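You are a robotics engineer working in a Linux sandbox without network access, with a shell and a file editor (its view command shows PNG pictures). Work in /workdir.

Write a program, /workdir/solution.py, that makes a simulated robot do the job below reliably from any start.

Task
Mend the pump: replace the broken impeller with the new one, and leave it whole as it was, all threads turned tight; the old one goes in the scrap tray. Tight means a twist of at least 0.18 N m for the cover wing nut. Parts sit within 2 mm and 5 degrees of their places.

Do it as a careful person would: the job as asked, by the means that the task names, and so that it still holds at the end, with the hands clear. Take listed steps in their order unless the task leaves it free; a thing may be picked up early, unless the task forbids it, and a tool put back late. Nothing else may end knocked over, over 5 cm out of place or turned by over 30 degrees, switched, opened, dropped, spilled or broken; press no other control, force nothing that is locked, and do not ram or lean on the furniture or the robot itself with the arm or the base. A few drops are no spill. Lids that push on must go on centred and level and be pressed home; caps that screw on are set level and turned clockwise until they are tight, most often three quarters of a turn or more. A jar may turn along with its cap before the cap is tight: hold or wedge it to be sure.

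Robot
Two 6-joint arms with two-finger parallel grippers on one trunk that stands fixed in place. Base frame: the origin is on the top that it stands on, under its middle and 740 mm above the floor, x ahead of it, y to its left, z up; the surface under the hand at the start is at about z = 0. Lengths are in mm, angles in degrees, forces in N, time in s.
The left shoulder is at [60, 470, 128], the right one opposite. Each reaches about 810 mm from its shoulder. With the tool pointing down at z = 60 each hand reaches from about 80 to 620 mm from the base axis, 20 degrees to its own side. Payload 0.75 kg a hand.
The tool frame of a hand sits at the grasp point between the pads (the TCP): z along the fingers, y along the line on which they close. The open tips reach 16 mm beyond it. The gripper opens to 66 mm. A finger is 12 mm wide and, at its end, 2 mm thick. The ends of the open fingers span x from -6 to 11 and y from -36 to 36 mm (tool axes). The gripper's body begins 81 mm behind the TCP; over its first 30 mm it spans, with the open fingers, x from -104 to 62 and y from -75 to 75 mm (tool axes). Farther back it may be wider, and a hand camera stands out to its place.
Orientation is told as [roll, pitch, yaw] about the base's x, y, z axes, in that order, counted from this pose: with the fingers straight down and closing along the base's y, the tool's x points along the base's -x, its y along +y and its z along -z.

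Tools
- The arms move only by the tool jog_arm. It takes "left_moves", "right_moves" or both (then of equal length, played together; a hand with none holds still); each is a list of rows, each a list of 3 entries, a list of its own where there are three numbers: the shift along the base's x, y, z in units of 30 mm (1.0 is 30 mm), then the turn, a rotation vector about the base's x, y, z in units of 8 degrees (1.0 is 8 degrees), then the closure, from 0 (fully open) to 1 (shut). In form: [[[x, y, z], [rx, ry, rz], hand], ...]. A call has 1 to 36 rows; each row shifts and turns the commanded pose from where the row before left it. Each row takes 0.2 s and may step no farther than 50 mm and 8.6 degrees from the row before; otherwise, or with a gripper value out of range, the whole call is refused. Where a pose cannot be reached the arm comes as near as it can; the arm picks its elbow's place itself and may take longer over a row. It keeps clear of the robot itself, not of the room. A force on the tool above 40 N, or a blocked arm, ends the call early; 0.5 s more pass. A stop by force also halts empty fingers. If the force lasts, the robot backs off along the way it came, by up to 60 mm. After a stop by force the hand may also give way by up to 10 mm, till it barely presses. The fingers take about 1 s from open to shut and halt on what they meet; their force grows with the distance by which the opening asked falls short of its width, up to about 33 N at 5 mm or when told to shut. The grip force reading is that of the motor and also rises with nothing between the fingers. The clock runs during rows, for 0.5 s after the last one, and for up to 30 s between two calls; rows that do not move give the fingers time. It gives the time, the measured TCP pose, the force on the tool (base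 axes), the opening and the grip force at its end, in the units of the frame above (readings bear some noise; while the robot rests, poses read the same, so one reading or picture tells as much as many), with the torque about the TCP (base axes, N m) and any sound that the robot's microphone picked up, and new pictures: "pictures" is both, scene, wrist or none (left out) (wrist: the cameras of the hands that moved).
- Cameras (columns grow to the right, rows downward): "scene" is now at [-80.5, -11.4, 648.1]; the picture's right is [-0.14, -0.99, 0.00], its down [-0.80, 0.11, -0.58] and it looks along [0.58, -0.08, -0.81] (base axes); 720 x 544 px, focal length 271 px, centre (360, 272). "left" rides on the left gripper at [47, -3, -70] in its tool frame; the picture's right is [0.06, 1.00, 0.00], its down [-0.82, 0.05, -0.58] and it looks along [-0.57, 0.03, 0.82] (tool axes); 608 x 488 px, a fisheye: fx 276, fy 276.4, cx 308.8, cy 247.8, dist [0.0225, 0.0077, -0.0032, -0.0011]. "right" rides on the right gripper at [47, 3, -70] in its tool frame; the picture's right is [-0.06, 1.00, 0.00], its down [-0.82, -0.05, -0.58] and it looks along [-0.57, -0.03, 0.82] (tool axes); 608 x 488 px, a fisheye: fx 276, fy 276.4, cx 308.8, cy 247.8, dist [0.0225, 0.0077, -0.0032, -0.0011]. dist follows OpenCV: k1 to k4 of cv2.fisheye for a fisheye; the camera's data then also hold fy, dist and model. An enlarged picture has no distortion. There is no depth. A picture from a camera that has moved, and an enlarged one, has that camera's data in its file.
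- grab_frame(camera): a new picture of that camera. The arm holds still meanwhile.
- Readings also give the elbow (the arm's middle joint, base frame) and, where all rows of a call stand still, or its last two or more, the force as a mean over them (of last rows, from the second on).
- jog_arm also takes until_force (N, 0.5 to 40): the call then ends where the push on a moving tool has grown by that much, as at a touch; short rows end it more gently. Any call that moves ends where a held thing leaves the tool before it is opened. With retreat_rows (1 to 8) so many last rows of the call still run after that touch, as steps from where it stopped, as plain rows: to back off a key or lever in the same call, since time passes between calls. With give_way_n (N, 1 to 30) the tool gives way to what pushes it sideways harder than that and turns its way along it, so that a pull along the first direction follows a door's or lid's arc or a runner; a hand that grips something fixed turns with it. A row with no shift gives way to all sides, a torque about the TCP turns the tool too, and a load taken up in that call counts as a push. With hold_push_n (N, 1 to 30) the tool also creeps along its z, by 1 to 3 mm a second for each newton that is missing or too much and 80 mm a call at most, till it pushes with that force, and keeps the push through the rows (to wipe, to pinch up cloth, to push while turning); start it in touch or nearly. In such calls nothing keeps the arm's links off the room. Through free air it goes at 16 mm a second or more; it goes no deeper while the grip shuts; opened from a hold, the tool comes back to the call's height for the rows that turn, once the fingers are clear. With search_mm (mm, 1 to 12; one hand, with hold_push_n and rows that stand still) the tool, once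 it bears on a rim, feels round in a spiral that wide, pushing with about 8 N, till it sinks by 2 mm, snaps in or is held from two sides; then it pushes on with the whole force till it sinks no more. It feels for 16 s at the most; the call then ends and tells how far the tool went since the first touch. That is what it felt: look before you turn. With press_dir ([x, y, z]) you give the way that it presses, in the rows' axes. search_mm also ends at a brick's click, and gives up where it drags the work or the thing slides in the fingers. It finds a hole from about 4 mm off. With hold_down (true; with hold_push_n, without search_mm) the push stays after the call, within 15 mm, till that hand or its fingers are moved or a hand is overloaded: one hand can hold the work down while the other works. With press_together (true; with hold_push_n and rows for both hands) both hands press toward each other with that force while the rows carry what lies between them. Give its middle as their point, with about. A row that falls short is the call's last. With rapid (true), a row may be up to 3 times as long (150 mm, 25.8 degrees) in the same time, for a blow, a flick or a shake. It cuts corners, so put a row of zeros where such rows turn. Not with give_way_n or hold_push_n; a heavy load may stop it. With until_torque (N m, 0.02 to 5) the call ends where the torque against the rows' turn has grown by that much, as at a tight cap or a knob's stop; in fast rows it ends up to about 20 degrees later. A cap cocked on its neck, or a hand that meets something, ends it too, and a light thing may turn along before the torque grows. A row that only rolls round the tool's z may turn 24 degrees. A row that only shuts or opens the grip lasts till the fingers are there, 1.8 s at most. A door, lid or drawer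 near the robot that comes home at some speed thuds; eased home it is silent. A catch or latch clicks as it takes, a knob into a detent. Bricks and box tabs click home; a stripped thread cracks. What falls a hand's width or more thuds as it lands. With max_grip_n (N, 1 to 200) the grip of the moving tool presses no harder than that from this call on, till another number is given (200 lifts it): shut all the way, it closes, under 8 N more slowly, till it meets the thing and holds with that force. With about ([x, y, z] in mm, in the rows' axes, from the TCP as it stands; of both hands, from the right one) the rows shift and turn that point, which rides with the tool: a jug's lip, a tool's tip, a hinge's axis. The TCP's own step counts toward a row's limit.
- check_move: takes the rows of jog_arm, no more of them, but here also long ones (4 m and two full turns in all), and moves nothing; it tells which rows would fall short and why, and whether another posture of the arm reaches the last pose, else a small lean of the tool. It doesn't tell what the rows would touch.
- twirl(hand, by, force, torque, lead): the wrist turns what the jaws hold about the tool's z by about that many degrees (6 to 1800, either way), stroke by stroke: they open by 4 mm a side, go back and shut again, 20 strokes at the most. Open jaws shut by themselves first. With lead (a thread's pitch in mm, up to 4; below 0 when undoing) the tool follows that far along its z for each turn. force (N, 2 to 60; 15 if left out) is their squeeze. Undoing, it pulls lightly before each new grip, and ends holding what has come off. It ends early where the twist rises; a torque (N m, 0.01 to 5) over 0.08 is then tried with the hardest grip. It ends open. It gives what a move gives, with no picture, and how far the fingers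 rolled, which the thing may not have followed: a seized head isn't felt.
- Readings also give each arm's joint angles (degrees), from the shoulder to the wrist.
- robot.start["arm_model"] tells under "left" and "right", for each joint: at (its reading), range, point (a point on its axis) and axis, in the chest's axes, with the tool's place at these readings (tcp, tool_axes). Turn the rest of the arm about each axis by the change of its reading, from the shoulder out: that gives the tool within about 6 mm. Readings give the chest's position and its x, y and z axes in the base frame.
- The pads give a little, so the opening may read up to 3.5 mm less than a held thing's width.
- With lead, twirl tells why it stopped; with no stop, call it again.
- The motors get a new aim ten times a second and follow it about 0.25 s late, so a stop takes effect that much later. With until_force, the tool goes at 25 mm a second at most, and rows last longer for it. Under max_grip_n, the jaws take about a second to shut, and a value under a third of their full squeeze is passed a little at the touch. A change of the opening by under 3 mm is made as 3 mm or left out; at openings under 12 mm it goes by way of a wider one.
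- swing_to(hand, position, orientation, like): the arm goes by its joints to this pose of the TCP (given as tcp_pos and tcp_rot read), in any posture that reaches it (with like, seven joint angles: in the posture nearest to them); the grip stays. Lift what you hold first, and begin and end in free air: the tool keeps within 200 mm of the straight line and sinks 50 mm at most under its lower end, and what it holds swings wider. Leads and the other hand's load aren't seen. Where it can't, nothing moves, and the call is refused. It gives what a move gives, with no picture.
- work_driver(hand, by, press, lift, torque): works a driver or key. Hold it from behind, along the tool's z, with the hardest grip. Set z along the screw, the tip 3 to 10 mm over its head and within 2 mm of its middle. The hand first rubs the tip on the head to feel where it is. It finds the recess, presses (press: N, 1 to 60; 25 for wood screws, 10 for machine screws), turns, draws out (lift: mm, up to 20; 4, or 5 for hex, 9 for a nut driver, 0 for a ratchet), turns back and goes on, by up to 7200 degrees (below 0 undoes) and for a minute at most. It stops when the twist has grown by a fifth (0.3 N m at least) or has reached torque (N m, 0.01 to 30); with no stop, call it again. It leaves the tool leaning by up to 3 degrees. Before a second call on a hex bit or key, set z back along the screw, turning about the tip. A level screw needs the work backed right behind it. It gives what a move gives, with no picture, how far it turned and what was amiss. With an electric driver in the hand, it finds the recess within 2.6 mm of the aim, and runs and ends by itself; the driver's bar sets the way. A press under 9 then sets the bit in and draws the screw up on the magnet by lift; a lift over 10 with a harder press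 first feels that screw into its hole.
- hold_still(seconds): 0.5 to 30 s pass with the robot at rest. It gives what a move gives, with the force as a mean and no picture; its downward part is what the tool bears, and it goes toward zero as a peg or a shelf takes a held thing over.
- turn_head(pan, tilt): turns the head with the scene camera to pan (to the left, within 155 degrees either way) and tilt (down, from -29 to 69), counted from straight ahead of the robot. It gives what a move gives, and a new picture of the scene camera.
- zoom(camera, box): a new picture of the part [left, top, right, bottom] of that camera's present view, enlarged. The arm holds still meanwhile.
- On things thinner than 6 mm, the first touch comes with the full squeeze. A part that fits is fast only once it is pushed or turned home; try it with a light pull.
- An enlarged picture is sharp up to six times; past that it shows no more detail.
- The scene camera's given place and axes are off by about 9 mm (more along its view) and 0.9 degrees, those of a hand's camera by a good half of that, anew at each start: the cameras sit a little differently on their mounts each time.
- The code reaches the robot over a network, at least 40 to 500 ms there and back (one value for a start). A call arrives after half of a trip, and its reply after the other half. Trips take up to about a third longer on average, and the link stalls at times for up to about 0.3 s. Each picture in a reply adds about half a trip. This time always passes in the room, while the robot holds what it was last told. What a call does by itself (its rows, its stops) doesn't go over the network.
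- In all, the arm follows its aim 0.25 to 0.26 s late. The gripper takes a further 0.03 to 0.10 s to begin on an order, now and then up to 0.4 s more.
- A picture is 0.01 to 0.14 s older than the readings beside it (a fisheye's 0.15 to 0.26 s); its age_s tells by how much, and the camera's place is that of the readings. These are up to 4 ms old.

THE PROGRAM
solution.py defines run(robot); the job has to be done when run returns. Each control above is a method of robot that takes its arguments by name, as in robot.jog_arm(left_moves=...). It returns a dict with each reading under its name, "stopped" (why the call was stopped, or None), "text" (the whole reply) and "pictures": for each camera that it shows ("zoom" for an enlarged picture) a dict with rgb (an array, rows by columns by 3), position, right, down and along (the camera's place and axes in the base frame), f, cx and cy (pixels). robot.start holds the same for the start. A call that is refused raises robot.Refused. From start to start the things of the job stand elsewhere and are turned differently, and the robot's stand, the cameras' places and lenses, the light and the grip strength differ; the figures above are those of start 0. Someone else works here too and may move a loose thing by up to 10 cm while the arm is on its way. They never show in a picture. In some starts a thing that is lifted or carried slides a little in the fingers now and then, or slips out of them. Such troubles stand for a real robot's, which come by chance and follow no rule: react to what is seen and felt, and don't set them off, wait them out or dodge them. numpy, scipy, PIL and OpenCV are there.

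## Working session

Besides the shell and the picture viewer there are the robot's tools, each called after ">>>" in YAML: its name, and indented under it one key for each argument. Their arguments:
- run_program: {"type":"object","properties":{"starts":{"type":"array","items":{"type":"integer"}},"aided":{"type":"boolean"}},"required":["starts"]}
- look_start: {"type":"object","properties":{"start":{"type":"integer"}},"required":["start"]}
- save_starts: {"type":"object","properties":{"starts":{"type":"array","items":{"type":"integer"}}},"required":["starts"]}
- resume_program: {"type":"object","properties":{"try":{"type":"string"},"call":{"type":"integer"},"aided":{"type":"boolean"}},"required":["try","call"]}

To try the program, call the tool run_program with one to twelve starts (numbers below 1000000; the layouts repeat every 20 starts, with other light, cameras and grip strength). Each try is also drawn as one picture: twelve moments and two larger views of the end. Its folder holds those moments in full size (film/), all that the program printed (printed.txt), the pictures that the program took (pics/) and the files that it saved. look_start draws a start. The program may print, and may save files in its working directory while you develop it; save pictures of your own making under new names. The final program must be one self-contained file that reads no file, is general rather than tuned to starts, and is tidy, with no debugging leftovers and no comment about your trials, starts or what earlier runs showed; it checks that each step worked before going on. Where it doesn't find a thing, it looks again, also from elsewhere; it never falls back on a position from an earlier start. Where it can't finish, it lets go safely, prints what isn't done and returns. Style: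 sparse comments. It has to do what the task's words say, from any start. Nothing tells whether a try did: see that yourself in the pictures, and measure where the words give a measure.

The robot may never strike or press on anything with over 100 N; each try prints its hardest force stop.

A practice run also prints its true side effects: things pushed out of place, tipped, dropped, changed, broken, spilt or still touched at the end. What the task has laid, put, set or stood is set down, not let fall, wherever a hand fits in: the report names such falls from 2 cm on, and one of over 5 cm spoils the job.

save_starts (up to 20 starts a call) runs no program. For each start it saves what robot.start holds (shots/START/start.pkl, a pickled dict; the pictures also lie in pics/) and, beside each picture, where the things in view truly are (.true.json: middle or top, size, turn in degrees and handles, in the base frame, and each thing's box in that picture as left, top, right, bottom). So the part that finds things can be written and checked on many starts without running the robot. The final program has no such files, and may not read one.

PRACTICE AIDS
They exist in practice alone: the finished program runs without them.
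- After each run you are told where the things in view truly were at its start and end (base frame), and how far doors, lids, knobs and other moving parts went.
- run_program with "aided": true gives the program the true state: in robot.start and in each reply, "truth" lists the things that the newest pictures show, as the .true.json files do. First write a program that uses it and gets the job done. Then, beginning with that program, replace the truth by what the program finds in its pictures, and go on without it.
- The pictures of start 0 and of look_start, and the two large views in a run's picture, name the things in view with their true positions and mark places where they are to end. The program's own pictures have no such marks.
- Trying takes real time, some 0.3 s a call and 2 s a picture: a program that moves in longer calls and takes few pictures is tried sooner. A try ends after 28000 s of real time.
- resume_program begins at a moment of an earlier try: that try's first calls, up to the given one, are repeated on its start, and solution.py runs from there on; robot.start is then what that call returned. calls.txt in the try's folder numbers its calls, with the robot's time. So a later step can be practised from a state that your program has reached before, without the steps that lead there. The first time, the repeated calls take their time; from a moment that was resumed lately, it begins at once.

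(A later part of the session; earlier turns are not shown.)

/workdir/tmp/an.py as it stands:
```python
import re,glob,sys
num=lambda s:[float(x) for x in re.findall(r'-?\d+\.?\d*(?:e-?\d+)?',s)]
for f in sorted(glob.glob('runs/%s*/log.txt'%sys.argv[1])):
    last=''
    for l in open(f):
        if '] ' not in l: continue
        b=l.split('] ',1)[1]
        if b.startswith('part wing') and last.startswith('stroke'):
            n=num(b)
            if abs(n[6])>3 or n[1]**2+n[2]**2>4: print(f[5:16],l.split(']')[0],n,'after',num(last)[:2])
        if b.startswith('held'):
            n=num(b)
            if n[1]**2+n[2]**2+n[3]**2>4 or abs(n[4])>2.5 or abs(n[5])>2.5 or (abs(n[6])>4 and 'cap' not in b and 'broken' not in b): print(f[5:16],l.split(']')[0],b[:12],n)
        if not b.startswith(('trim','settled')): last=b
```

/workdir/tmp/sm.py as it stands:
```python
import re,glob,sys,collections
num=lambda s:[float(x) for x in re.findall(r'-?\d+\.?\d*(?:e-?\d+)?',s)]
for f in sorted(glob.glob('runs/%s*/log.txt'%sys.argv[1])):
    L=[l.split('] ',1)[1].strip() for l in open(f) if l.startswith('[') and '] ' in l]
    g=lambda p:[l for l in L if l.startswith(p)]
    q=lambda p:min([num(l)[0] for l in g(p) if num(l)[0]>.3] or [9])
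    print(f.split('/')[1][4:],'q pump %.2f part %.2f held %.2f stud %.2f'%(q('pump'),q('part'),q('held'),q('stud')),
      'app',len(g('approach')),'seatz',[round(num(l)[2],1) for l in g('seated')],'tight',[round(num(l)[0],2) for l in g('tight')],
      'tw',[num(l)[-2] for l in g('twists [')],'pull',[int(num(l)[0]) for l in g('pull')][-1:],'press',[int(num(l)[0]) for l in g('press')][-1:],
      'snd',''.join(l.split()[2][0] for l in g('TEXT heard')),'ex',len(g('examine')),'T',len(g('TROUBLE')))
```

>>> run_program:
  starts: [54,57,55,56,58,59,60,61,62,65,66,75]

```text
start 54: the program ran to its end; ended at 1363 s after 844 calls; force stops 0; side effects: none; picture: runs/038_start54/film.png
truly, at the start (base frame, mm): drain pump middle [267.0, -35.0, 59.0], turned -65.0 degrees; new impeller middle [398.0, -256.0, 16.0], turned -82.0 degrees; lint screen middle [259.0, -39.0, 112.0], turned -65.0 degrees; pump cover middle [259.0, -39.0, 125.0], turned -65.0 degrees; cover wing nut middle [233.0, 15.0, 120.0], turned -65.0 degrees; cover wing nut middle [284.0, -93.0, 120.0], turned -65.0 degrees; scrap tray top [313.0, 196.0, 4.0], turned -88.0 degrees; scrap tray middle [313.0, 196.0, 18.0], turned -88.0 degrees; drain pump leaflet middle [578.0, 68.0, 133.0], turned -91.0 degrees; blue parts tray middle [360.0, -312.0, 8.0], turned -82.0 degrees; yellow t-shirt middle [436.0, 437.0, 34.0], its own corners (two of the hem, then the upper outer ends) [[437.0, 368.0, 2.0], [437.0, 424.0, 1.0], [530.0, 465.0, 1.0], [355.0, 378.0, 5.0]], the middle of its top edge [442.0, 528.0, 2.0], 21% lying open
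truly, at the end (base frame, mm): drain pump middle [269.0, -35.0, 59.0], turned -64.0 degrees; lint screen middle [262.0, -39.0, 112.0], turned -63.0 degrees; pump cover middle [261.0, -39.0, 125.0], turned -63.0 degrees; cover wing nut middle [234.0, 15.0, 120.0], turned 48.0 degrees; cover wing nut middle [288.0, -92.0, 120.0], turned 19.0 degrees; broken impeller middle [314.0, 195.0, 16.0], turned -41.0 degrees; scrap tray top [313.0, 196.0, 4.0], turned -88.0 degrees; blue parts tray middle [364.0, -315.0, 8.0], turned -82.0 degrees; scrap tray middle [313.0, 196.0, 18.0], turned -88.0 degrees; yellow t-shirt middle [436.0, 437.0, 34.0], its own corners (two of the hem, then the upper outer ends) [[437.0, 368.0, 2.0], [437.0, 424.0, 1.0], [530.0, 465.0, 1.0], [355.0, 378.0, 5.0]], the middle of its top edge [442.0, 528.0, 2.0], 21% lying open; drain pump leaflet middle [578.0, 68.0, 133.0], turned -91.0 degrees

start 57: the program ran to its end; ended at 4023 s after 1400 calls; force stops 0; side effects: none; picture: runs/038_start57/film.png
truly, at the start (base frame, mm): drain pump middle [351.0, -12.0, 59.0], turned -88.0 degrees; new impeller middle [389.0, -239.0, 16.0], turned -91.0 degrees; lint screen middle [342.0, -12.0, 112.0], turned -88.0 degrees; pump cover middle [342.0, -12.0, 125.0], turned -88.0 degrees; cover wing nut middle [340.0, 48.0, 120.0], turned -88.0 degrees; cover wing nut middle [344.0, -72.0, 120.0], turned -88.0 degrees; scrap tray top [332.0, 186.0, 4.0], turned -60.0 degrees; scrap tray middle [332.0, 186.0, 18.0], turned -60.0 degrees; drain pump leaflet middle [576.0, -109.0, 133.0], turned -89.0 degrees; blue parts tray middle [343.0, -288.0, 8.0], turned -91.0 degrees; yellow t-shirt middle [437.0, 436.0, 34.0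], its own corners (two of the hem, then the upper outer ends) [[437.0, 367.0, 2.0], [437.0, 424.0, 1.0], [530.0, 465.0, 1.0], [355.0, 377.0, 5.0]], the middle of its top edge [442.0, 527.0, 2.0], 21% lying open
truly, at the end (base frame, mm): drain pump middle [352.0, -13.0, 59.0], turned -89.0 degrees; pump cover middle [337.0, -12.0, 125.0], turned -95.0 degrees; cover wing nut middle [203.0, 191.0, 10.0], turned -65.0 degrees; cover wing nut middle [185.0, -287.0, 10.0], turned -123.0 degrees; broken impeller middle [332.0, 185.0, 16.0], turned -73.0 degrees; scrap tray top [332.0, 186.0, 4.0], turned -60.0 degrees; blue parts tray middle [343.0, -288.0, 8.0], turned -91.0 degrees; yellow t-shirt middle [437.0, 436.0, 34.0], its own corners (two of the hem, then the upper outer ends) [[437.0, 367.0, 2.0], [437.0, 424.0, 1.0], [530.0, 465.0, 1.0], [355.0, 377.0, 5.0]], the middle of its top edge [442.0, 527.0, 2.0], 21% lying open; scrap tray middle [332.0, 186.0, 18.0], turned -60.0 degrees; drain pump leaflet middle [576.0, -109.0, 133.0], turned -89.0 degrees
Trouble: the pump is not where it was
Trouble: the pump is not where it was
Trouble: the pump cannot be found
Trouble: the pump is not where it was
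Trouble: the pump cannot be found
Not done: fit the cover

start 55: the program ran to its end; ended at 1109 s after 861 calls; force stops 0; side effects: none; picture: runs/038_start55/film.png
truly, at the start (base frame, mm): drain pump middle [287.0, 57.0, 59.0], turned -138.0 degrees; new impeller middle [368.0, -194.0, 16.0], turned -88.0 degrees; lint screen middle [281.0, 64.0, 112.0], turned -138.0 degrees; pump cover middle [281.0, 64.0, 125.0], turned -138.0 degrees; cover wing nut middle [326.0, 104.0, 120.0], turned -138.0 degrees; cover wing nut middle [237.0, 24.0, 120.0], turned -138.0 degrees; scrap tray top [366.0, 245.0, 4.0], turned -89.0 degrees; scrap tray middle [366.0, 245.0, 18.0], turned -89.0 degrees; blue parts tray middle [324.0, -246.0, 8.0], turned -88.0 degrees; drain pump leaflet middle [577.0, -48.0, 133.0], turned -85.0 degrees; yellow t-shirt middle [437.0, 486.0, 34.0], its own corners (two of the hem, then the upper outer ends) [[437.0, 417.0, 2.0], [437.0, 474.0, 1.0], [530.0, 515.0, 1.0], [355.0, 427.0, 5.0]], the middle of its top edge [442.0, 577.0, 2.0], 21% lying open
truly, at the end (base frame, mm): drain pump middle [286.0, 58.0, 59.0], turned -137.0 degrees; lint screen middle [280.0, 66.0, 112.0], turned -137.0 degrees; pump cover middle [280.0, 66.0, 125.0], turned -138.0 degrees; cover wing nut middle [324.0, 106.0, 120.0], turned 90.0 degrees; cover wing nut middle [236.0, 24.0, 120.0], turned 73.0 degrees; broken impeller middle [366.0, 245.0, 16.0], turned -111.0 degrees; scrap tray top [366.0, 245.0, 4.0], turned -89.0 degrees; blue parts tray middle [324.0, -246.0, 8.0], turned -88.0 degrees; scrap tray middle [366.0, 245.0, 18.0], turned -89.0 degrees; yellow t-shirt middle [437.0, 486.0, 34.0], its own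 corners (two of the hem, then the upper outer ends) [[437.0, 417.0, 2.0], [437.0, 474.0, 1.0], [530.0, 515.0, 1.0], [355.0, 427.0, 5.0]], the middle of its top edge [442.0, 577.0, 2.0], 21% lying open

start 56: the program ran to its end; ended at 1136 s after 852 calls; force stops 0; side effects: none; picture: runs/038_start56/film.png
truly, at the start (base frame, mm): drain pump middle [292.0, -63.0, 59.0], turned -96.0 degrees; new impeller middle [328.0, -251.0, 16.0], turned -77.0 degrees; lint screen middle [283.0, -62.0, 112.0], turned -96.0 degrees; pump cover middle [283.0, -62.0, 125.0], turned -96.0 degrees; cover wing nut middle [289.0, -2.0, 120.0], turned -96.0 degrees; cover wing nut middle [277.0, -121.0, 120.0], turned -96.0 degrees; scrap tray top [256.0, 140.0, 4.0], turned -97.0 degrees; scrap tray middle [256.0, 140.0, 18.0], turned -97.0 degrees; drain pump leaflet middle [549.0, -3.0, 133.0], turned -89.0 degrees; blue parts tray middle [295.0, -311.0, 8.0], turned -77.0 degrees; yellow t-shirt middle [387.0, 436.0, 34.0], its own corners (two of the hem, then the upper outer ends) [[387.0, 367.0, 2.0], [387.0, 424.0, 1.0], [480.0, 465.0, 1.0], [305.0, 377.0, 5.0]], the middle of its top edge [392.0, 527.0, 2.0], 21% lying open
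truly, at the end (base frame, mm): drain pump middle [293.0, -61.0, 59.0], turned -97.0 degrees; lint screen middle [284.0, -60.0, 112.0], turned -97.0 degrees; pump cover middle [284.0, -61.0, 125.0], turned -97.0 degrees; shaft cap middle [284.0, -60.0, 91.0], turned 32.0 degrees; cover wing nut middle [291.0, 0.0, 120.0], turned 26.0 degrees; cover wing nut middle [277.0, -120.0, 120.0], turned 20.0 degrees; broken impeller middle [256.0, 138.0, 16.0], turned -49.0 degrees; scrap tray top [256.0, 140.0, 4.0], turned -97.0 degrees; blue parts tray middle [295.0, -311.0, 8.0], turned -77.0 degrees; yellow t-shirt middle [387.0, 436.0, 34.0], its own corners (two of the hem, then the upper outer ends) [[387.0, 367.0, 2.0], [387.0, 424.0, 1.0], [480.0, 465.0, 1.0], [305.0, 377.0, 5.0]], the middle of its top edge [392.0, 527.0, 2.0], 21% lying open; scrap tray middle [256.0, 140.0, 18.0], turned -97.0 degrees

start 58: the program ran to its end; ended at 1327 s after 875 calls; force stops 0; side effects: none; picture: runs/038_start58/film.png
truly, at the start (base frame, mm): drain pump middle [363.0, -10.0, 59.0], turned -130.0 degrees; new impeller middle [382.0, -234.0, 16.0], turned -102.0 degrees; pump cover middle [356.0, -4.0, 125.0], turned -130.0 degrees; cover wing nut middle [395.0, 42.0, 120.0], turned -130.0 degrees; cover wing nut middle [318.0, -50.0, 120.0], turned -130.0 degrees; scrap tray top [366.0, 195.0, 4.0], turned -87.0 degrees; scrap tray middle [366.0, 195.0, 18.0], turned -87.0 degrees; blue parts tray middle [328.0, -274.0, 8.0], turned -102.0 degrees; drain pump leaflet middle [597.0, 27.0, 133.0], turned -89.0 degrees; yellow t-shirt middle [436.0, 437.0, 34.0], its own corners (two of the hem, then the upper outer ends) [[437.0,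 368.0, 2.0], [437.0, 424.0, 1.0], [530.0, 465.0, 1.0], [355.0, 378.0, 5.0]], the middle of its top edge [442.0, 528.0, 2.0], 21% lying open
truly, at the end (base frame, mm): drain pump middle [366.0, -4.0, 59.0], turned -130.0 degrees; lint screen middle [359.0, 1.0, 112.0], turned -130.0 degrees; pump cover middle [359.0, 1.0, 125.0], turned -131.0 degrees; cover wing nut middle [398.0, 47.0, 120.0], turned 92.0 degrees; cover wing nut middle [321.0, -44.0, 120.0], turned 21.0 degrees; broken impeller middle [366.0, 196.0, 16.0], turned -82.0 degrees; scrap tray top [366.0, 195.0, 4.0], turned -87.0 degrees; blue parts tray middle [328.0, -274.0, 8.0], turned -102.0 degrees; yellow t-shirt middle [436.0, 437.0, 34.0], its own corners (two of the hem, then the upper outer ends) [[437.0, 368.0, 2.0], [437.0, 424.0, 1.0], [530.0, 465.0, 1.0], [355.0, 378.0, 5.0]], the middle of its top edge [442.0, 528.0, 2.0], 21% lying open; scrap tray middle [366.0, 195.0, 18.0], turned -87.0 degrees

start 59: the program ran to its end; ended at 1402 s after 831 calls; force stops 0; side effects: none; picture: runs/038_start59/film.png
truly, at the start (base frame, mm): drain pump middle [242.0, 56.0, 59.0], turned -42.0 degrees; new impeller middle [380.0, -150.0, 16.0], turned -90.0 degrees; lint screen middle [236.0, 49.0, 112.0], turned -42.0 degrees; pump cover middle [236.0, 49.0, 125.0], turned -42.0 degrees; cover wing nut middle [192.0, 89.0, 120.0], turned -42.0 degrees; cover wing nut middle [281.0, 9.0, 120.0], turned -42.0 degrees; scrap tray top [310.0, 297.0, 4.0], turned -88.0 degrees; blue parts tray middle [335.0, -200.0, 8.0], turned -90.0 degrees; scrap tray middle [310.0, 297.0, 18.0], turned -88.0 degrees; drain pump leaflet middle [565.0, 130.0, 133.0],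 turned -88.0 degrees; yellow t-shirt middle [437.0, 536.0, 34.0], its own corners (two of the hem, then the upper outer ends) [[437.0, 467.0, 2.0], [437.0, 524.0, 1.0], [530.0, 565.0, 1.0], [355.0, 477.0, 5.0]], the middle of its top edge [442.0, 627.0, 2.0], 21% lying open
truly, at the end (base frame, mm): drain pump middle [244.0, 55.0, 59.0], turned -43.0 degrees; pump cover middle [237.0, 48.0, 125.0], turned -43.0 degrees; cover wing nut middle [194.0, 89.0, 120.0], turned 58.0 degrees; cover wing nut middle [282.0, 8.0, 120.0], turned 80.0 degrees; broken impeller middle [313.0, 296.0, 16.0], turned -12.0 degrees; scrap tray top [312.0, 297.0, 4.0], turned -88.0 degrees; scrap tray middle [312.0, 297.0, 18.0], turned -88.0 degrees; blue parts tray middle [335.0, -200.0, 8.0], turned -90.0 degrees; yellow t-shirt middle [437.0, 536.0, 34.0], its own corners (two of the hem, then the upper outer ends) [[437.0, 467.0, 2.0], [437.0, 524.0, 1.0], [530.0, 565.0, 1.0], [355.0, 477.0, 5.0]], the middle of its top edge [442.0, 627.0, 2.0], 21% lying open; drain pump leaflet middle [565.0, 130.0, 133.0], turned -88.0 degrees

start 60: the program ran to its end; ended at 1196 s after 862 calls; force stops 0; side effects: none; picture: runs/038_start60/film.png
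truly, at the start (base frame, mm): drain pump middle [218.0, 43.0, 59.0], turned -105.0 degrees; new impeller middle [329.0, -200.0, 16.0], turned -96.0 degrees; lint screen middle [209.0, 45.0, 112.0], turned -105.0 degrees; pump cover middle [209.0, 45.0, 125.0], turned -105.0 degrees; cover wing nut middle [224.0, 103.0, 120.0], turned -105.0 degrees; cover wing nut middle [194.0, -13.0, 120.0], turned -105.0 degrees; scrap tray top [285.0, 231.0, 4.0], turned -78.0 degrees; yellow t-shirt middle [387.0, 486.0, 34.0], its own corners (two of the hem, then the upper outer ends) [[387.0, 417.0, 2.0], [387.0, 474.0, 1.0], [480.0, 515.0, 1.0], [305.0, 427.0, 5.0]], the middle of its top edge [392.0, 577.0, 2.0], 21% lying open; scrap tray middle [285.0, 231.0, 18.0], turned -78.0 degrees; drain pump leaflet middle [527.0, 18.0, 133.0], turned -89.0 degrees; blue parts tray middle [279.0, -246.0, 8.0], turned -96.0 degrees
truly, at the end (base frame, mm): drain pump middle [218.0, 43.0, 59.0], turned -104.0 degrees; lint screen middle [210.0, 45.0, 112.0], turned -104.0 degrees; pump cover middle [209.0, 45.0, 125.0], turned -105.0 degrees; cover wing nut middle [224.0, 103.0, 120.0], turned 79.0 degrees; cover wing nut middle [194.0, -13.0, 120.0], turned 35.0 degrees; broken impeller middle [287.0, 230.0, 16.0], turned -79.0 degrees; scrap tray top [285.0, 231.0, 4.0], turned -78.0 degrees; scrap tray middle [285.0, 231.0, 18.0], turned -78.0 degrees; blue parts tray middle [279.0, -246.0, 8.0], turned -96.0 degrees; yellow t-shirt middle [387.0, 486.0, 34.0], its own corners (two of the hem, then the upper outer ends) [[387.0, 417.0, 2.0], [387.0, 474.0, 1.0], [480.0, 515.0, 1.0], [305.0, 427.0, 5.0]], the middle of its top edge [392.0, 577.0, 2.0], 21% lying open
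Trouble: the new impeller is not where it was

start 61: the program ran to its end; ended at 1364 s after 924 calls; force stops 0; side effects: none; picture: runs/038_start61/film.png
truly, at the start (base frame, mm): drain pump middle [392.0, -23.0, 59.0], turned -71.0 degrees; new impeller middle [379.0, -243.0, 16.0], turned -81.0 degrees; pump cover middle [383.0, -26.0, 125.0], turned -71.0 degrees; cover wing nut middle [364.0, 30.0, 120.0], turned -71.0 degrees; cover wing nut middle [403.0, -83.0, 120.0], turned -71.0 degrees; scrap tray top [316.0, 185.0, 4.0], turned -89.0 degrees; scrap tray middle [316.0, 185.0, 18.0], turned -89.0 degrees; blue parts tray middle [342.0, -299.0, 8.0], turned -81.0 degrees; yellow t-shirt middle [436.0, 437.0, 34.0], its own corners (two of the hem, then the upper outer ends) [[437.0, 368.0, 2.0], [437.0, 424.0, 1.0], [530.0, 465.0, 1.0], [355.0, 378.0, 5.0]], the middle of its top edge [442.0, 528.0, 2.0], 21% lying open; drain pump leaflet middle [600.0, -52.0, 133.0], turned -91.0 degrees
truly, at the end (base frame, mm): drain pump middle [389.0, -26.0, 59.0], turned -72.0 degrees; lint screen middle [380.0, -27.0, 112.0], turned -72.0 degrees; pump cover middle [381.0, -29.0, 125.0], turned -72.0 degrees; cover wing nut middle [362.0, 29.0, 120.0], turned 87.0 degrees; cover wing nut middle [399.0, -86.0, 120.0], turned 39.0 degrees; broken impeller middle [322.0, 185.0, 16.0], turned -33.0 degrees; scrap tray top [322.0, 186.0, 4.0], turned -90.0 degrees; blue parts tray middle [342.0, -299.0, 8.0], turned -81.0 degrees; scrap tray middle [322.0, 186.0, 18.0], turned -90.0 degrees; yellow t-shirt middle [436.0, 437.0, 34.0], its own corners (two of the hem, then the upper outer ends) [[437.0, 368.0, 2.0], [437.0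, 424.0, 1.0], [530.0, 465.0, 1.0], [355.0, 378.0, 5.0]], the middle of its top edge [442.0, 528.0, 2.0], 21% lying open
Trouble: the fingers do not get down to the red cap

start 62: the program ran to its end; ended at 1064 s after 838 calls; force stops 0; side effects: none; picture: runs/038_start62/film.png
truly, at the start (base frame, mm): drain pump middle [272.0, -22.0, 59.0], turned -136.0 degrees; new impeller middle [363.0, -252.0, 16.0], turned -86.0 degrees; lint screen middle [266.0, -16.0, 112.0], turned -136.0 degrees; pump cover middle [266.0, -16.0, 125.0], turned -136.0 degrees; cover wing nut middle [309.0, 26.0, 120.0], turned -136.0 degrees; cover wing nut middle [223.0, -57.0, 120.0], turned -136.0 degrees; scrap tray top [327.0, 195.0, 4.0], turned -90.0 degrees; scrap tray middle [327.0, 195.0, 18.0], turned -90.0 degrees; blue parts tray middle [322.0, -305.0, 8.0], turned -86.0 degrees; drain pump leaflet middle [572.0, 45.0, 133.0], turned -92.0 degrees; yellow t-shirt middle [436.0, 437.0, 34.0], its own corners (two of the hem, then the upper outer ends) [[437.0, 368.0, 2.0], [437.0, 424.0, 1.0], [530.0, 465.0, 1.0], [355.0, 378.0, 5.0]], the middle of its top edge [442.0, 528.0, 2.0], 21% lying open
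truly, at the end (base frame, mm): drain pump middle [273.0, -19.0, 59.0], turned -136.0 degrees; lint screen middle [267.0, -13.0, 112.0], turned -136.0 degrees; pump cover middle [268.0, -13.0, 125.0], turned -136.0 degrees; cover wing nut middle [310.0, 29.0, 120.0], turned 82.0 degrees; cover wing nut middle [224.0, -54.0, 120.0], turned 24.0 degrees; broken impeller middle [327.0, 195.0, 16.0], turned -113.0 degrees; scrap tray top [327.0, 195.0, 4.0], turned -90.0 degrees; blue parts tray middle [322.0, -305.0, 8.0], turned -86.0 degrees; scrap tray middle [327.0, 195.0, 18.0], turned -90.0 degrees; yellow t-shirt middle [436.0, 437.0, 34.0], its own corners (two of the hem, then the upper outer ends) [[437.0, 368.0, 2.0], [437.0, 424.0, 1.0], [530.0, 465.0, 1.0], [355.0, 378.0, 5.0]], the middle of its top edge [442.0, 528.0, 2.0], 21% lying open

start 65: the program ran to its end; ended at 1218 s after 872 calls; force stops 0; side effects: none; picture: runs/038_start65/film.png
truly, at the start (base frame, mm): drain pump middle [347.0, 42.0, 59.0], turned -97.0 degrees; new impeller middle [395.0, -167.0, 16.0], turned -93.0 degrees; lint screen middle [338.0, 43.0, 112.0], turned -97.0 degrees; pump cover middle [338.0, 43.0, 125.0], turned -97.0 degrees; cover wing nut middle [345.0, 103.0, 120.0], turned -97.0 degrees; cover wing nut middle [331.0, -16.0, 120.0], turned -97.0 degrees; scrap tray top [340.0, 240.0, 4.0], turned -104.0 degrees; scrap tray middle [340.0, 240.0, 18.0], turned -104.0 degrees; blue parts tray middle [348.0, -215.0, 8.0], turned -93.0 degrees; drain pump leaflet middle [591.0, 1.0, 133.0], turned -90.0 degrees; yellow t-shirt middle [436.0, 487.0, 34.0], its own corners (two of the hem, then the upper outer ends) [[437.0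, 418.0, 2.0], [437.0, 474.0, 1.0], [530.0, 515.0, 1.0], [355.0, 428.0, 5.0]], the middle of its top edge [442.0, 578.0, 2.0], 21% lying open
truly, at the end (base frame, mm): drain pump middle [348.0, 42.0, 59.0], turned -97.0 degrees; lint screen middle [340.0, 44.0, 112.0], turned -97.0 degrees; pump cover middle [340.0, 43.0, 125.0], turned -98.0 degrees; cover wing nut middle [347.0, 103.0, 120.0], turned 92.0 degrees; cover wing nut middle [332.0, -16.0, 120.0], turned 22.0 degrees; broken impeller middle [339.0, 239.0, 16.0], turned -79.0 degrees; scrap tray top [340.0, 240.0, 4.0], turned -104.0 degrees; scrap tray middle [340.0, 240.0, 18.0], turned -104.0 degrees; blue parts tray middle [348.0, -215.0, 8.0], turned -93.0 degrees; yellow t-shirt middle [436.0, 487.0, 34.0], its own corners (two of the hem, then the upper outer ends) [[437.0, 418.0, 2.0], [437.0, 474.0, 1.0], [530.0, 515.0, 1.0], [355.0, 428.0, 5.0]], the middle of its top edge [442.0, 578.0, 2.0], 21% lying open

start 66: the program ran to its end; ended at 1200 s after 856 calls; force stops 0; side effects: none; picture: runs/038_start66/film.png
truly, at the start (base frame, mm): drain pump middle [334.0, -55.0, 59.0], turned -109.0 degrees; new impeller middle [325.0, -250.0, 16.0], turned -90.0 degrees; pump cover middle [325.0, -52.0, 125.0], turned -109.0 degrees; cover wing nut middle [345.0, 4.0, 120.0], turned -109.0 degrees; cover wing nut middle [306.0, -109.0, 120.0], turned -109.0 degrees; scrap tray top [308.0, 183.0, 4.0], turned -119.0 degrees; scrap tray middle [308.0, 183.0, 18.0], turned -119.0 degrees; blue parts tray middle [280.0, -300.0, 8.0], turned -90.0 degrees; drain pump leaflet middle [545.0, -89.0, 133.0], turned -88.0 degrees; yellow t-shirt middle [387.0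, 436.0, 34.0], its own corners (two of the hem, then the upper outer ends) [[387.0, 367.0, 2.0], [387.0, 424.0, 1.0], [480.0, 465.0, 1.0], [305.0, 377.0, 5.0]], the middle of its top edge [392.0, 527.0, 2.0], 21% lying open
truly, at the end (base frame, mm): drain pump middle [331.0, -52.0, 59.0], turned -108.0 degrees; lint screen middle [322.0, -51.0, 112.0], turned -108.0 degrees; pump cover middle [322.0, -50.0, 125.0], turned -108.0 degrees; cover wing nut middle [341.0, 7.0, 120.0], turned 58.0 degrees; cover wing nut middle [304.0, -107.0, 120.0], turned 22.0 degrees; broken impeller middle [310.0, 181.0, 16.0], turned -62.0 degrees; scrap tray top [308.0, 183.0, 4.0], turned -119.0 degrees; blue parts tray middle [280.0, -300.0, 8.0], turned -90.0 degrees; yellow t-shirt middle [387.0, 436.0, 34.0], its own corners (two of the hem, then the upper outer ends) [[387.0, 367.0, 2.0], [387.0, 424.0, 1.0], [480.0, 465.0, 1.0], [305.0, 377.0, 5.0]], the middle of its top edge [392.0, 527.0, 2.0], 21% lying open; scrap tray middle [308.0, 183.0, 18.0], turned -119.0 degrees; drain pump leaflet middle [545.0, -89.0, 133.0], turned -88.0 degrees

start 75: the program ran to its end; ended at 1133 s after 866 calls; force stops 0; side effects: none; picture: runs/038_start75/film.png
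truly, at the start (base frame, mm): drain pump middle [287.0, 57.0, 59.0], turned -138.0 degrees; new impeller middle [368.0, -194.0, 16.0], turned -88.0 degrees; lint screen middle [281.0, 64.0, 112.0], turned -138.0 degrees; pump cover middle [281.0, 64.0, 125.0], turned -138.0 degrees; cover wing nut middle [326.0, 104.0, 120.0], turned -138.0 degrees; cover wing nut middle [237.0, 24.0, 120.0], turned -138.0 degrees; scrap tray top [366.0, 245.0, 4.0], turned -89.0 degrees; scrap tray middle [366.0, 245.0, 18.0], turned -89.0 degrees; blue parts tray middle [324.0, -246.0, 8.0], turned -88.0 degrees; drain pump leaflet middle [577.0, -48.0, 133.0], turned -85.0 degrees; yellow t-shirt middle [436.0, 487.0, 34.0], its own corners (two of the hem, then the upper outer ends) [[437.0, 418.0, 2.0], [437.0, 474.0, 1.0], [530.0, 515.0, 1.0], [355.0, 428.0, 5.0]], the middle of its top edge [442.0, 578.0, 2.0], 21% lying open
truly, at the end (base frame, mm): drain pump middle [284.0, 62.0, 59.0], turned -136.0 degrees; pump cover middle [276.0, 69.0, 125.0], turned -136.0 degrees; cover wing nut middle [321.0, 111.0, 120.0], turned 69.0 degrees; cover wing nut middle [234.0, 27.0, 120.0], turned 91.0 degrees; broken impeller middle [366.0, 243.0, 16.0], turned -112.0 degrees; scrap tray top [366.0, 245.0, 4.0], turned -89.0 degrees; blue parts tray middle [324.0, -246.0, 8.0], turned -88.0 degrees; scrap tray middle [366.0, 245.0, 18.0], turned -89.0 degrees; yellow t-shirt middle [436.0, 487.0, 34.0], its own corners (two of the hem, then the upper outer ends) [[437.0, 418.0, 2.0], [437.0, 474.0, 1.0], [530.0, 515.0, 1.0], [355.0, 428.0, 5.0]], the middle of its top edge [442.0, 578.0, 2.0], 21% lying open
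```

```bash
cd /workdir && python3 tmp/sm.py 038 2>&1 | cut -c1-260; python3 tmp/an.py 038 2>&1 | cut -c1-220 | head -30
```

```text
start54 q pump 0.57 part 0.72 held 0.79 stud 0.68 app 6 seatz [-0.4, -0.7, -0.6, -0.6] tight [-0.02, 0.0] tw [0.36, 0.38] pull [13] press [18] snd ps ex 9 T 0
start55 q pump 0.65 part 0.76 held 0.80 stud 0.85 app 6 seatz [0.3, -0.1, -0.1, -0.5] tight [-0.0, 0.0] tw [0.42, 0.41] pull [9] press [14] snd ps ex 3 T 0
start56 q pump 0.74 part 0.81 held 0.81 stud 0.90 app 6 seatz [-0.1, 0.5, -1.4, -0.6] tight [0.0, 0.01] tw [0.42, 0.38] pull [13] press [10] snd ps ex 4 T 0
start57 q pump 0.49 part 0.79 held 0.81 stud 9.00 app 6 seatz [0.8, 0.6, -0.2] tight [] tw [] pull [9] press [10] snd ps ex 791 T 5
start58 q pump 0.73 part 0.76 held 0.82 stud 0.89 app 6 seatz [0.6, 0.1, -0.3, 0.1] tight [-0.01, 0.01] tw [0.4, 0.44] pull [13] press [14] snd ps ex 3 T 0
start59 q pump 0.71 part 0.77 held 0.81 stud 0.83 app 6 seatz [0.7, 0.1, -0.6, -0.9] tight [0.01, -0.01] tw [0.4, 0.39] pull [9] press [14] snd ps ex 4 T 0
start60 q pump 0.65 part 0.84 held 0.78 stud 0.89 app 6 seatz [0.7, 0.4, -0.3, -0.7] tight [-0.02, 0.0] tw [0.43, 0.38] pull [13] press [18] snd ps ex 4 T 1
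start61 q pump 0.64 part 0.77 held 0.71 stud 0.86 app 6 seatz [0.6, -0.3, -0.3, -0.1] tight [0.01, 0.04] tw [0.43, 0.37] pull [9] press [14] snd ps ex 3 T 1
start62 q pump 0.62 part 0.82 held 0.80 stud 0.85 app 6 seatz [0.2, -0.0, -0.5, 0.1] tight [0.01, 0.02] tw [0.37, 0.47] pull [13] press [14] snd ps ex 3 T 0
start65 q pump 0.66 part 0.79 held 0.78 stud 0.86 app 6 seatz [0.2, -0.3, 0.3, 0.6] tight [0.01, -0.01] tw [0.39, 0.39] pull [13] press [14] snd ps ex 5 T 0
start66 q pump 0.72 part 0.81 held 0.68 stud 0.41 app 6 seatz [0.3, 0.4, -0.9, -0.3] tight [0.0, -0.02] tw [0.39, 0.4] pull [13] press [18] snd ps ex 3 T 0
start75 q pump 0.69 part 0.80 held 0.77 stud 0.37 app 6 seatz [0.1, 0.0, -0.4, -0.1] tight [0.02, -0.01] tw [0.41, 0.42] pull [9] press [14] snd ps ex 4 T 0
038_start54 [569 915 held wing nu [0.98, -0.11, 0.04, 0.13, -0.35, -0.12, 5.42, 14.4]
038_start57 [329 466 held cover 0 [0.9, -0.68, 1.09, -2.79, -0.19, -0.17, 0.09, 31.0]
038_start57 [527 703 held cover 0 [0.81, 0.3, -0.02, 2.36, 0.03, 0.34, 4.39, 30.7]
038_start58 [362 576 held lint sc [0.9, -0.11, 0.97, -0.65, -1.28, -0.05, -6.83, 12.5]
038_start59 [271 492 [0.98, -0.18, -0.2, -0.21, -0.2, 0.03, -3.72] after [180.0, 14.4]
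038_start59 [326 582 held cover 0 [0.84, -0.06, 0.13, 2.56, 0.08, 0.49, -7.57, 30.6]
038_start59 [491 838 held lint sc [0.84, 1.13, 0.0, 0.51, 0.17, 0.41, -6.35, 12.0]
038_start59 [558 940 held wing nu [0.95, -0.07, 0.05, 0.07, -0.52, -0.07, 7.2, 14.4]
038_start60 [265 409 [0.97, 0.06, -0.05, 0.08, -0.1, 0.19, -3.22] after [180.0, 14.4]
038_start62 [119 182 [0.96, -0.22, 0.14, -0.15, -0.11, -0.18, -3.01] after [180.0, 14.6]
038_start65 [317 480 held wing nu [0.99, 0.08, 0.13, 2.03, -0.27, -0.13, 0.91, 14.4]
```

```bash
cd /workdir && cat lg; grep -n "CHECKPOINT\|TROUBLE" runs/038_start57/log.txt | head -30; ls runs/038_start57 | head -100 | tr '\n' ' '
```

```text
#!/bin/bash
# lg run [from step] [to step] [exclude regex]
f=$(ls /workdir/runs/$1*/log.txt | head -1)
grep -v "joints allow\|of its own\|CHECKPOINT" $f | awk -v a=${2:-0} -v b=${3:-99} '/ STEP /{s=$4} s>=a&&s<=b' | grep -Ev "${4:-xxxx}" | sed -E 's/([0-9]\.[0-9]{2})[0-9]+/\1/g; s/ +/ /g; s/\[ /[/g; s/ \]/]/g' | cut -c1-170
43:[43 73] CHECKPOINT 01
104:[180 260] CHECKPOINT 02
159:[312 441] CHECKPOINT 03
171:[336 472] CHECKPOINT 04
181:[357 497] CHECKPOINT 05
200:[391 540] CHECKPOINT 06
212:[414 571] CHECKPOINT 07
231:[447 609] CHECKPOINT 08
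256:[482 646] CHECKPOINT 09
276:[514 683] CHECKPOINT 10
311:[569 739] TROUBLE the pump is not where it was
379:[639 1056] TROUBLE the pump is not where it was
708:[985 2383] TROUBLE the pump cannot be found
776:[1054 2667] TROUBLE the pump is not where it was
1105:[1400 4023] TROUBLE the pump cannot be found
calls.txt ck_01.pkl ck_02.pkl ck_03.pkl ck_04.pkl ck_05.pkl ck_06.pkl ck_07.pkl ck_08.pkl ck_09.pkl ck_10.pkl film film.png log.txt pics printed.txt solution.py views 
```

```bash
cd /workdir && sed -n 274,316p runs/038_start57/log.txt | sed -E 's/([0-9]\.[0-9]{2})[0-9]+/\1/g; s/ +/ /g; s/\[ /[/g; s/ \]/]/g' | cut -c1-200; ls runs/038_start57/views | grep -v examine | tail -22 | tr '\n' ' '; cat tmp/c1.py
```

```text
[514 683] part lint screen 0.96 [-0.11 0.01 -0.21 0.47 0.03 0.08]
[514 683] seated lint screen [-0.01 -0.11 -0.21 -0.02 0.47 0.04] 0.04
[514 683] CHECKPOINT 10
[514 683] STEP 10 fit the cover wall 1014
[516 690] part cover 0.82 [-0.44 -0.05 0.84 -0.09 -0.01 -0.26]
[517 691] settled 0 [0.12 -0.3 0.44 0.1 -0.09 -0.43]
[520 694] settled 0 [0.13 -0.6 0.38 0.19 -0.08 -0.07]
[522 696] grip cover 31.0 [0.24 0.81 -0.54 -0.08 0.15 0.17] 0
[525 698] held cover 0.87 [-0.05 0.22 0.5 -0.17 0.12 -0.28] width 31.0
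[527 703] held cover 0.81 [0.3 -0.02 2.36 0.03 0.34 4.39] width 30.7
[528 703] pump 0.7 [0.23 0.14 0.62 0.34 -0. 0.03]
[531 708] settled 0 [-0.02 0. 0.71 0.14 -0.07 0.08]
[533 710] approach cover (0, 0) 0.78 0 [0.04 0.12 12.41 0.19 -0.11 -0.08] [10.3 18.1 7.5]
[535 711] push 3 1.43 [-6.1 -11.2 1.6] 30.7 [342.98 -2.61 155.3 0.28 -0.46 6.27]
[536 712] push 6 1.41 [6.8 11.7 20.7] 30.7 [342.98 -2.49 155.28 0.36 -0.46 6.26]
[539 714] trim [0. 0. 0. -0.22 0. 0.] [-0.02 0.09 -0.05 -0.03 -0.09 -0.02] [-0.02 -0.01] [0.04 -0.]
[540 715] trim [0. 0. 0. 0. 0. -0.1] [0.01 -0.05 0.11 -0.05 -0.09 0.1] [-0.02 -0.01] [0.04 -0.]
[541 716] trim [0. 0. 0. 0. 0. -0.09] [0. -0.01 -0.02 0. 0. 0.09] [-0.02 -0.01] [0.04 -0.]
[542 717] trim [0. 0. 0. 0. 0. -0.1] [0.01 -0.02 -0.11 0.02 0.22 -0.19] [-0.02 -0.01] [0.04 -0.]
[542 717] settled 4 [-0.01 0.29 -0.42 -0.33 0.5 -0.21]
[544 719] approach cover (1, 0) 0.86 4 [0.04 0.94 9.47 0.38 -0.29 0.01] [4.3 8.1 9.9]
[547 721] down [-0.24 1.41 5.24 0.83 -0.48 0.48] [7.3 14.5 15.5]
[548 722] push 5 3.4 [2.2 5.5 12.5] 31.3 [343.75 -0.9 148.37 0.86 -0.78 6.93]
[549 722] push 9 2.4 [5.4 9.9 21.8] 31.6 [343.44 -0.34 147.37 0.9 -0.84 7.35]
[550 723] push 13 2.31 [0. 2.2 21.] 31.3 [343.15 -0.23 147.28 0.82 -0.93 7.64]
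[553 726] trim [0. 0. 0. 0. 0.95 1.51] [0.02 0.07 0.17 0. -0.46 -0.08] [-0.02 -0.01] [0.04 -0.]
[554 727] trim [0. -0.4 0.38 0. 0. 0.] [-0.01 0.38 -0.43 -0.01 0.6 0.1] [-0.02 -0.01] [0.04 -0.]
[555 728] trim [0. 0. -0.28 0. 0. 0.] [0. -0.03 0.29 0.01 -0.53 -0.] [-0.05 0.03] [0.07 0.04]
[556 728] trim [0. -0.31 0.34 0. 0. 0.] [0.04 0.06 0.21 -0.03 -0.05 0.07] [-0.05 0.] [0.07 0.07]
[557 729] trim [0. -0.18 0. 0. 0. 0.] [-0.02 0.02 0.02 0.02 -0.09 -0.01] [-0.06 -0.02] [0.08 0.05]
[557 729] settled 5 [0.42 0.01 0.24 -0.3 0.34 0.02]
[559 731] approach cover (-1, 0) 1.21 5 [-0.85 0.4 7.02 -0.17 0.23 0.09] [-2.7 -3.6 5.]
[562 733] down [-1.24 0.2 7.54 0.53 -0.39 0.19] [8.8 16.2 7.7]
[563 734] push 5 5.14 [4.7 8.2 13.8] 30.7 [340.09 -2.28 150.11 0.67 -0.8 7.02]
[564 735] push 9 2.08 [4. 10.3 18.4] 30.7 [338.75 -1.27 147.05 0.65 -0.54 7.86]
[565 736] push 13 -0.23 [4.8 9.7 23.1] 31.0 [337.5 -0.43 144.74 0.57 -0.48 8.34]
[569 739] pump 0.49 [-6.28 0.82 -1.1 -0.49 -0.23 -3.9]
[569 739] TROUBLE the pump is not where it was
[572 744] examine pump [329.66 -1.2 2.] 0.56 [337.07 -0.82 -6.97] -97 True
[573 744] examine pump [326.5 -1.2 2.] 0.56 [337.35 -0.7 -7.] -97 True
[574 744] examine pump [306.32 -4.36 2.] 0.48 [344.52 -1.36 -8.68] 84 True
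[575 744] examine pump [322.14 -7.52 2.] 0.53 [337.28 -0.79 -6.95] -97 True
[576 744] examine pump [443.5 47.44 2.] 0.24 [416.58 47.86 13.59] -44 True
0459_held.pkl 0460_pump.pkl 0475_touch.pkl 0481_pump.pkl 0482_part.pkl 0484_part.pkl 0493_held.pkl 0495_held.pkl 0496_pump.pkl 0507_touch.pkl 0513_pump.pkl 0514_part.pkl 0516_part.pkl 0525_held.pkl 0527_held.pkl 0528_pump.pkl 0534_touch.pkl 0545_touch.pkl 0560_touch.pkl 0569_pump.pkl 0639_pump.pkl 1054_pump.pkl import sys,time;sys.path.insert(0,'src');sys.path.insert(0,'.')
from dev import *
import solution as S
from solution import *
S.keep=lambda tag,view,**k:None;S.note=print
class R:
    def __init__(s,k): s.start=pickle.load(open('shots/%d/start.pkl'%k,'rb'))
def load(run,k,side):
    j=Job(R(k));h=j.hands[side=='right'];out=[]
    for p in sorted(glob.glob('runs/%s/pics/*_%s.png'%(run,side)))[1:9]:
        pic=loadpic(p);T=camera_pose(pic)@inv(h.given_mount);sp=tool_spec(T,h.bearing(T[:3,3]));q=h.solve(sp);out.append((q,pic))
    return j,h,out
if __name__=='__main__':
  for run,k,p,yaw in (('022_start5',5,None,-97),):
    v=views(run,'examine')[0];T=v.extra['T'];m=np.array([0,0,87.]);pump=upright(v.on_plane(v.project(apply(T,m)),87)-m,heading(T));print(pump[:3,3])
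    for side in ('left','right'):
        j,h,shots=load(run,k,side);h.find_fingers([s[1] for s in shots]);items=j.pump.items();ims=[]
        for q,pic in shots:
            view=View(pic,h.tool(q)@h.mount,[(finger_solids(66),h.tool(q))]);res=[]
            for name,f in (('slide',lambda:slide(view,items,pump,76,5)),('sweep',lambda:sweep(view,items,[pump],48,5))):
                t=time.time();st=f();t1=time.time()
                fs=[fit([view],items,T,[30,30,30,6,6,6],(6,4,3,2,1.2,.8,.5)) for T in st];b=max(fs,key=lambda f:f.quality)
                b2=fit([view],items,b.T,[30,30,30,6,6,6],(6,4,3,2,1.2,.8,.5))
                res.append('%s %s -> %.2f %s %.1f %.1f'%(name,np.round([f.quality for f in fs],2),b2.quality,gap(b2.T@up(100),pump@up(100)).round(),t1-t,time.time()-t1))
            print(side,*res);ims.append(draw(view,carried(items,b2.T)))
        sheet(ims,'tmp/a_%s.jpg'%side,4,450)
```

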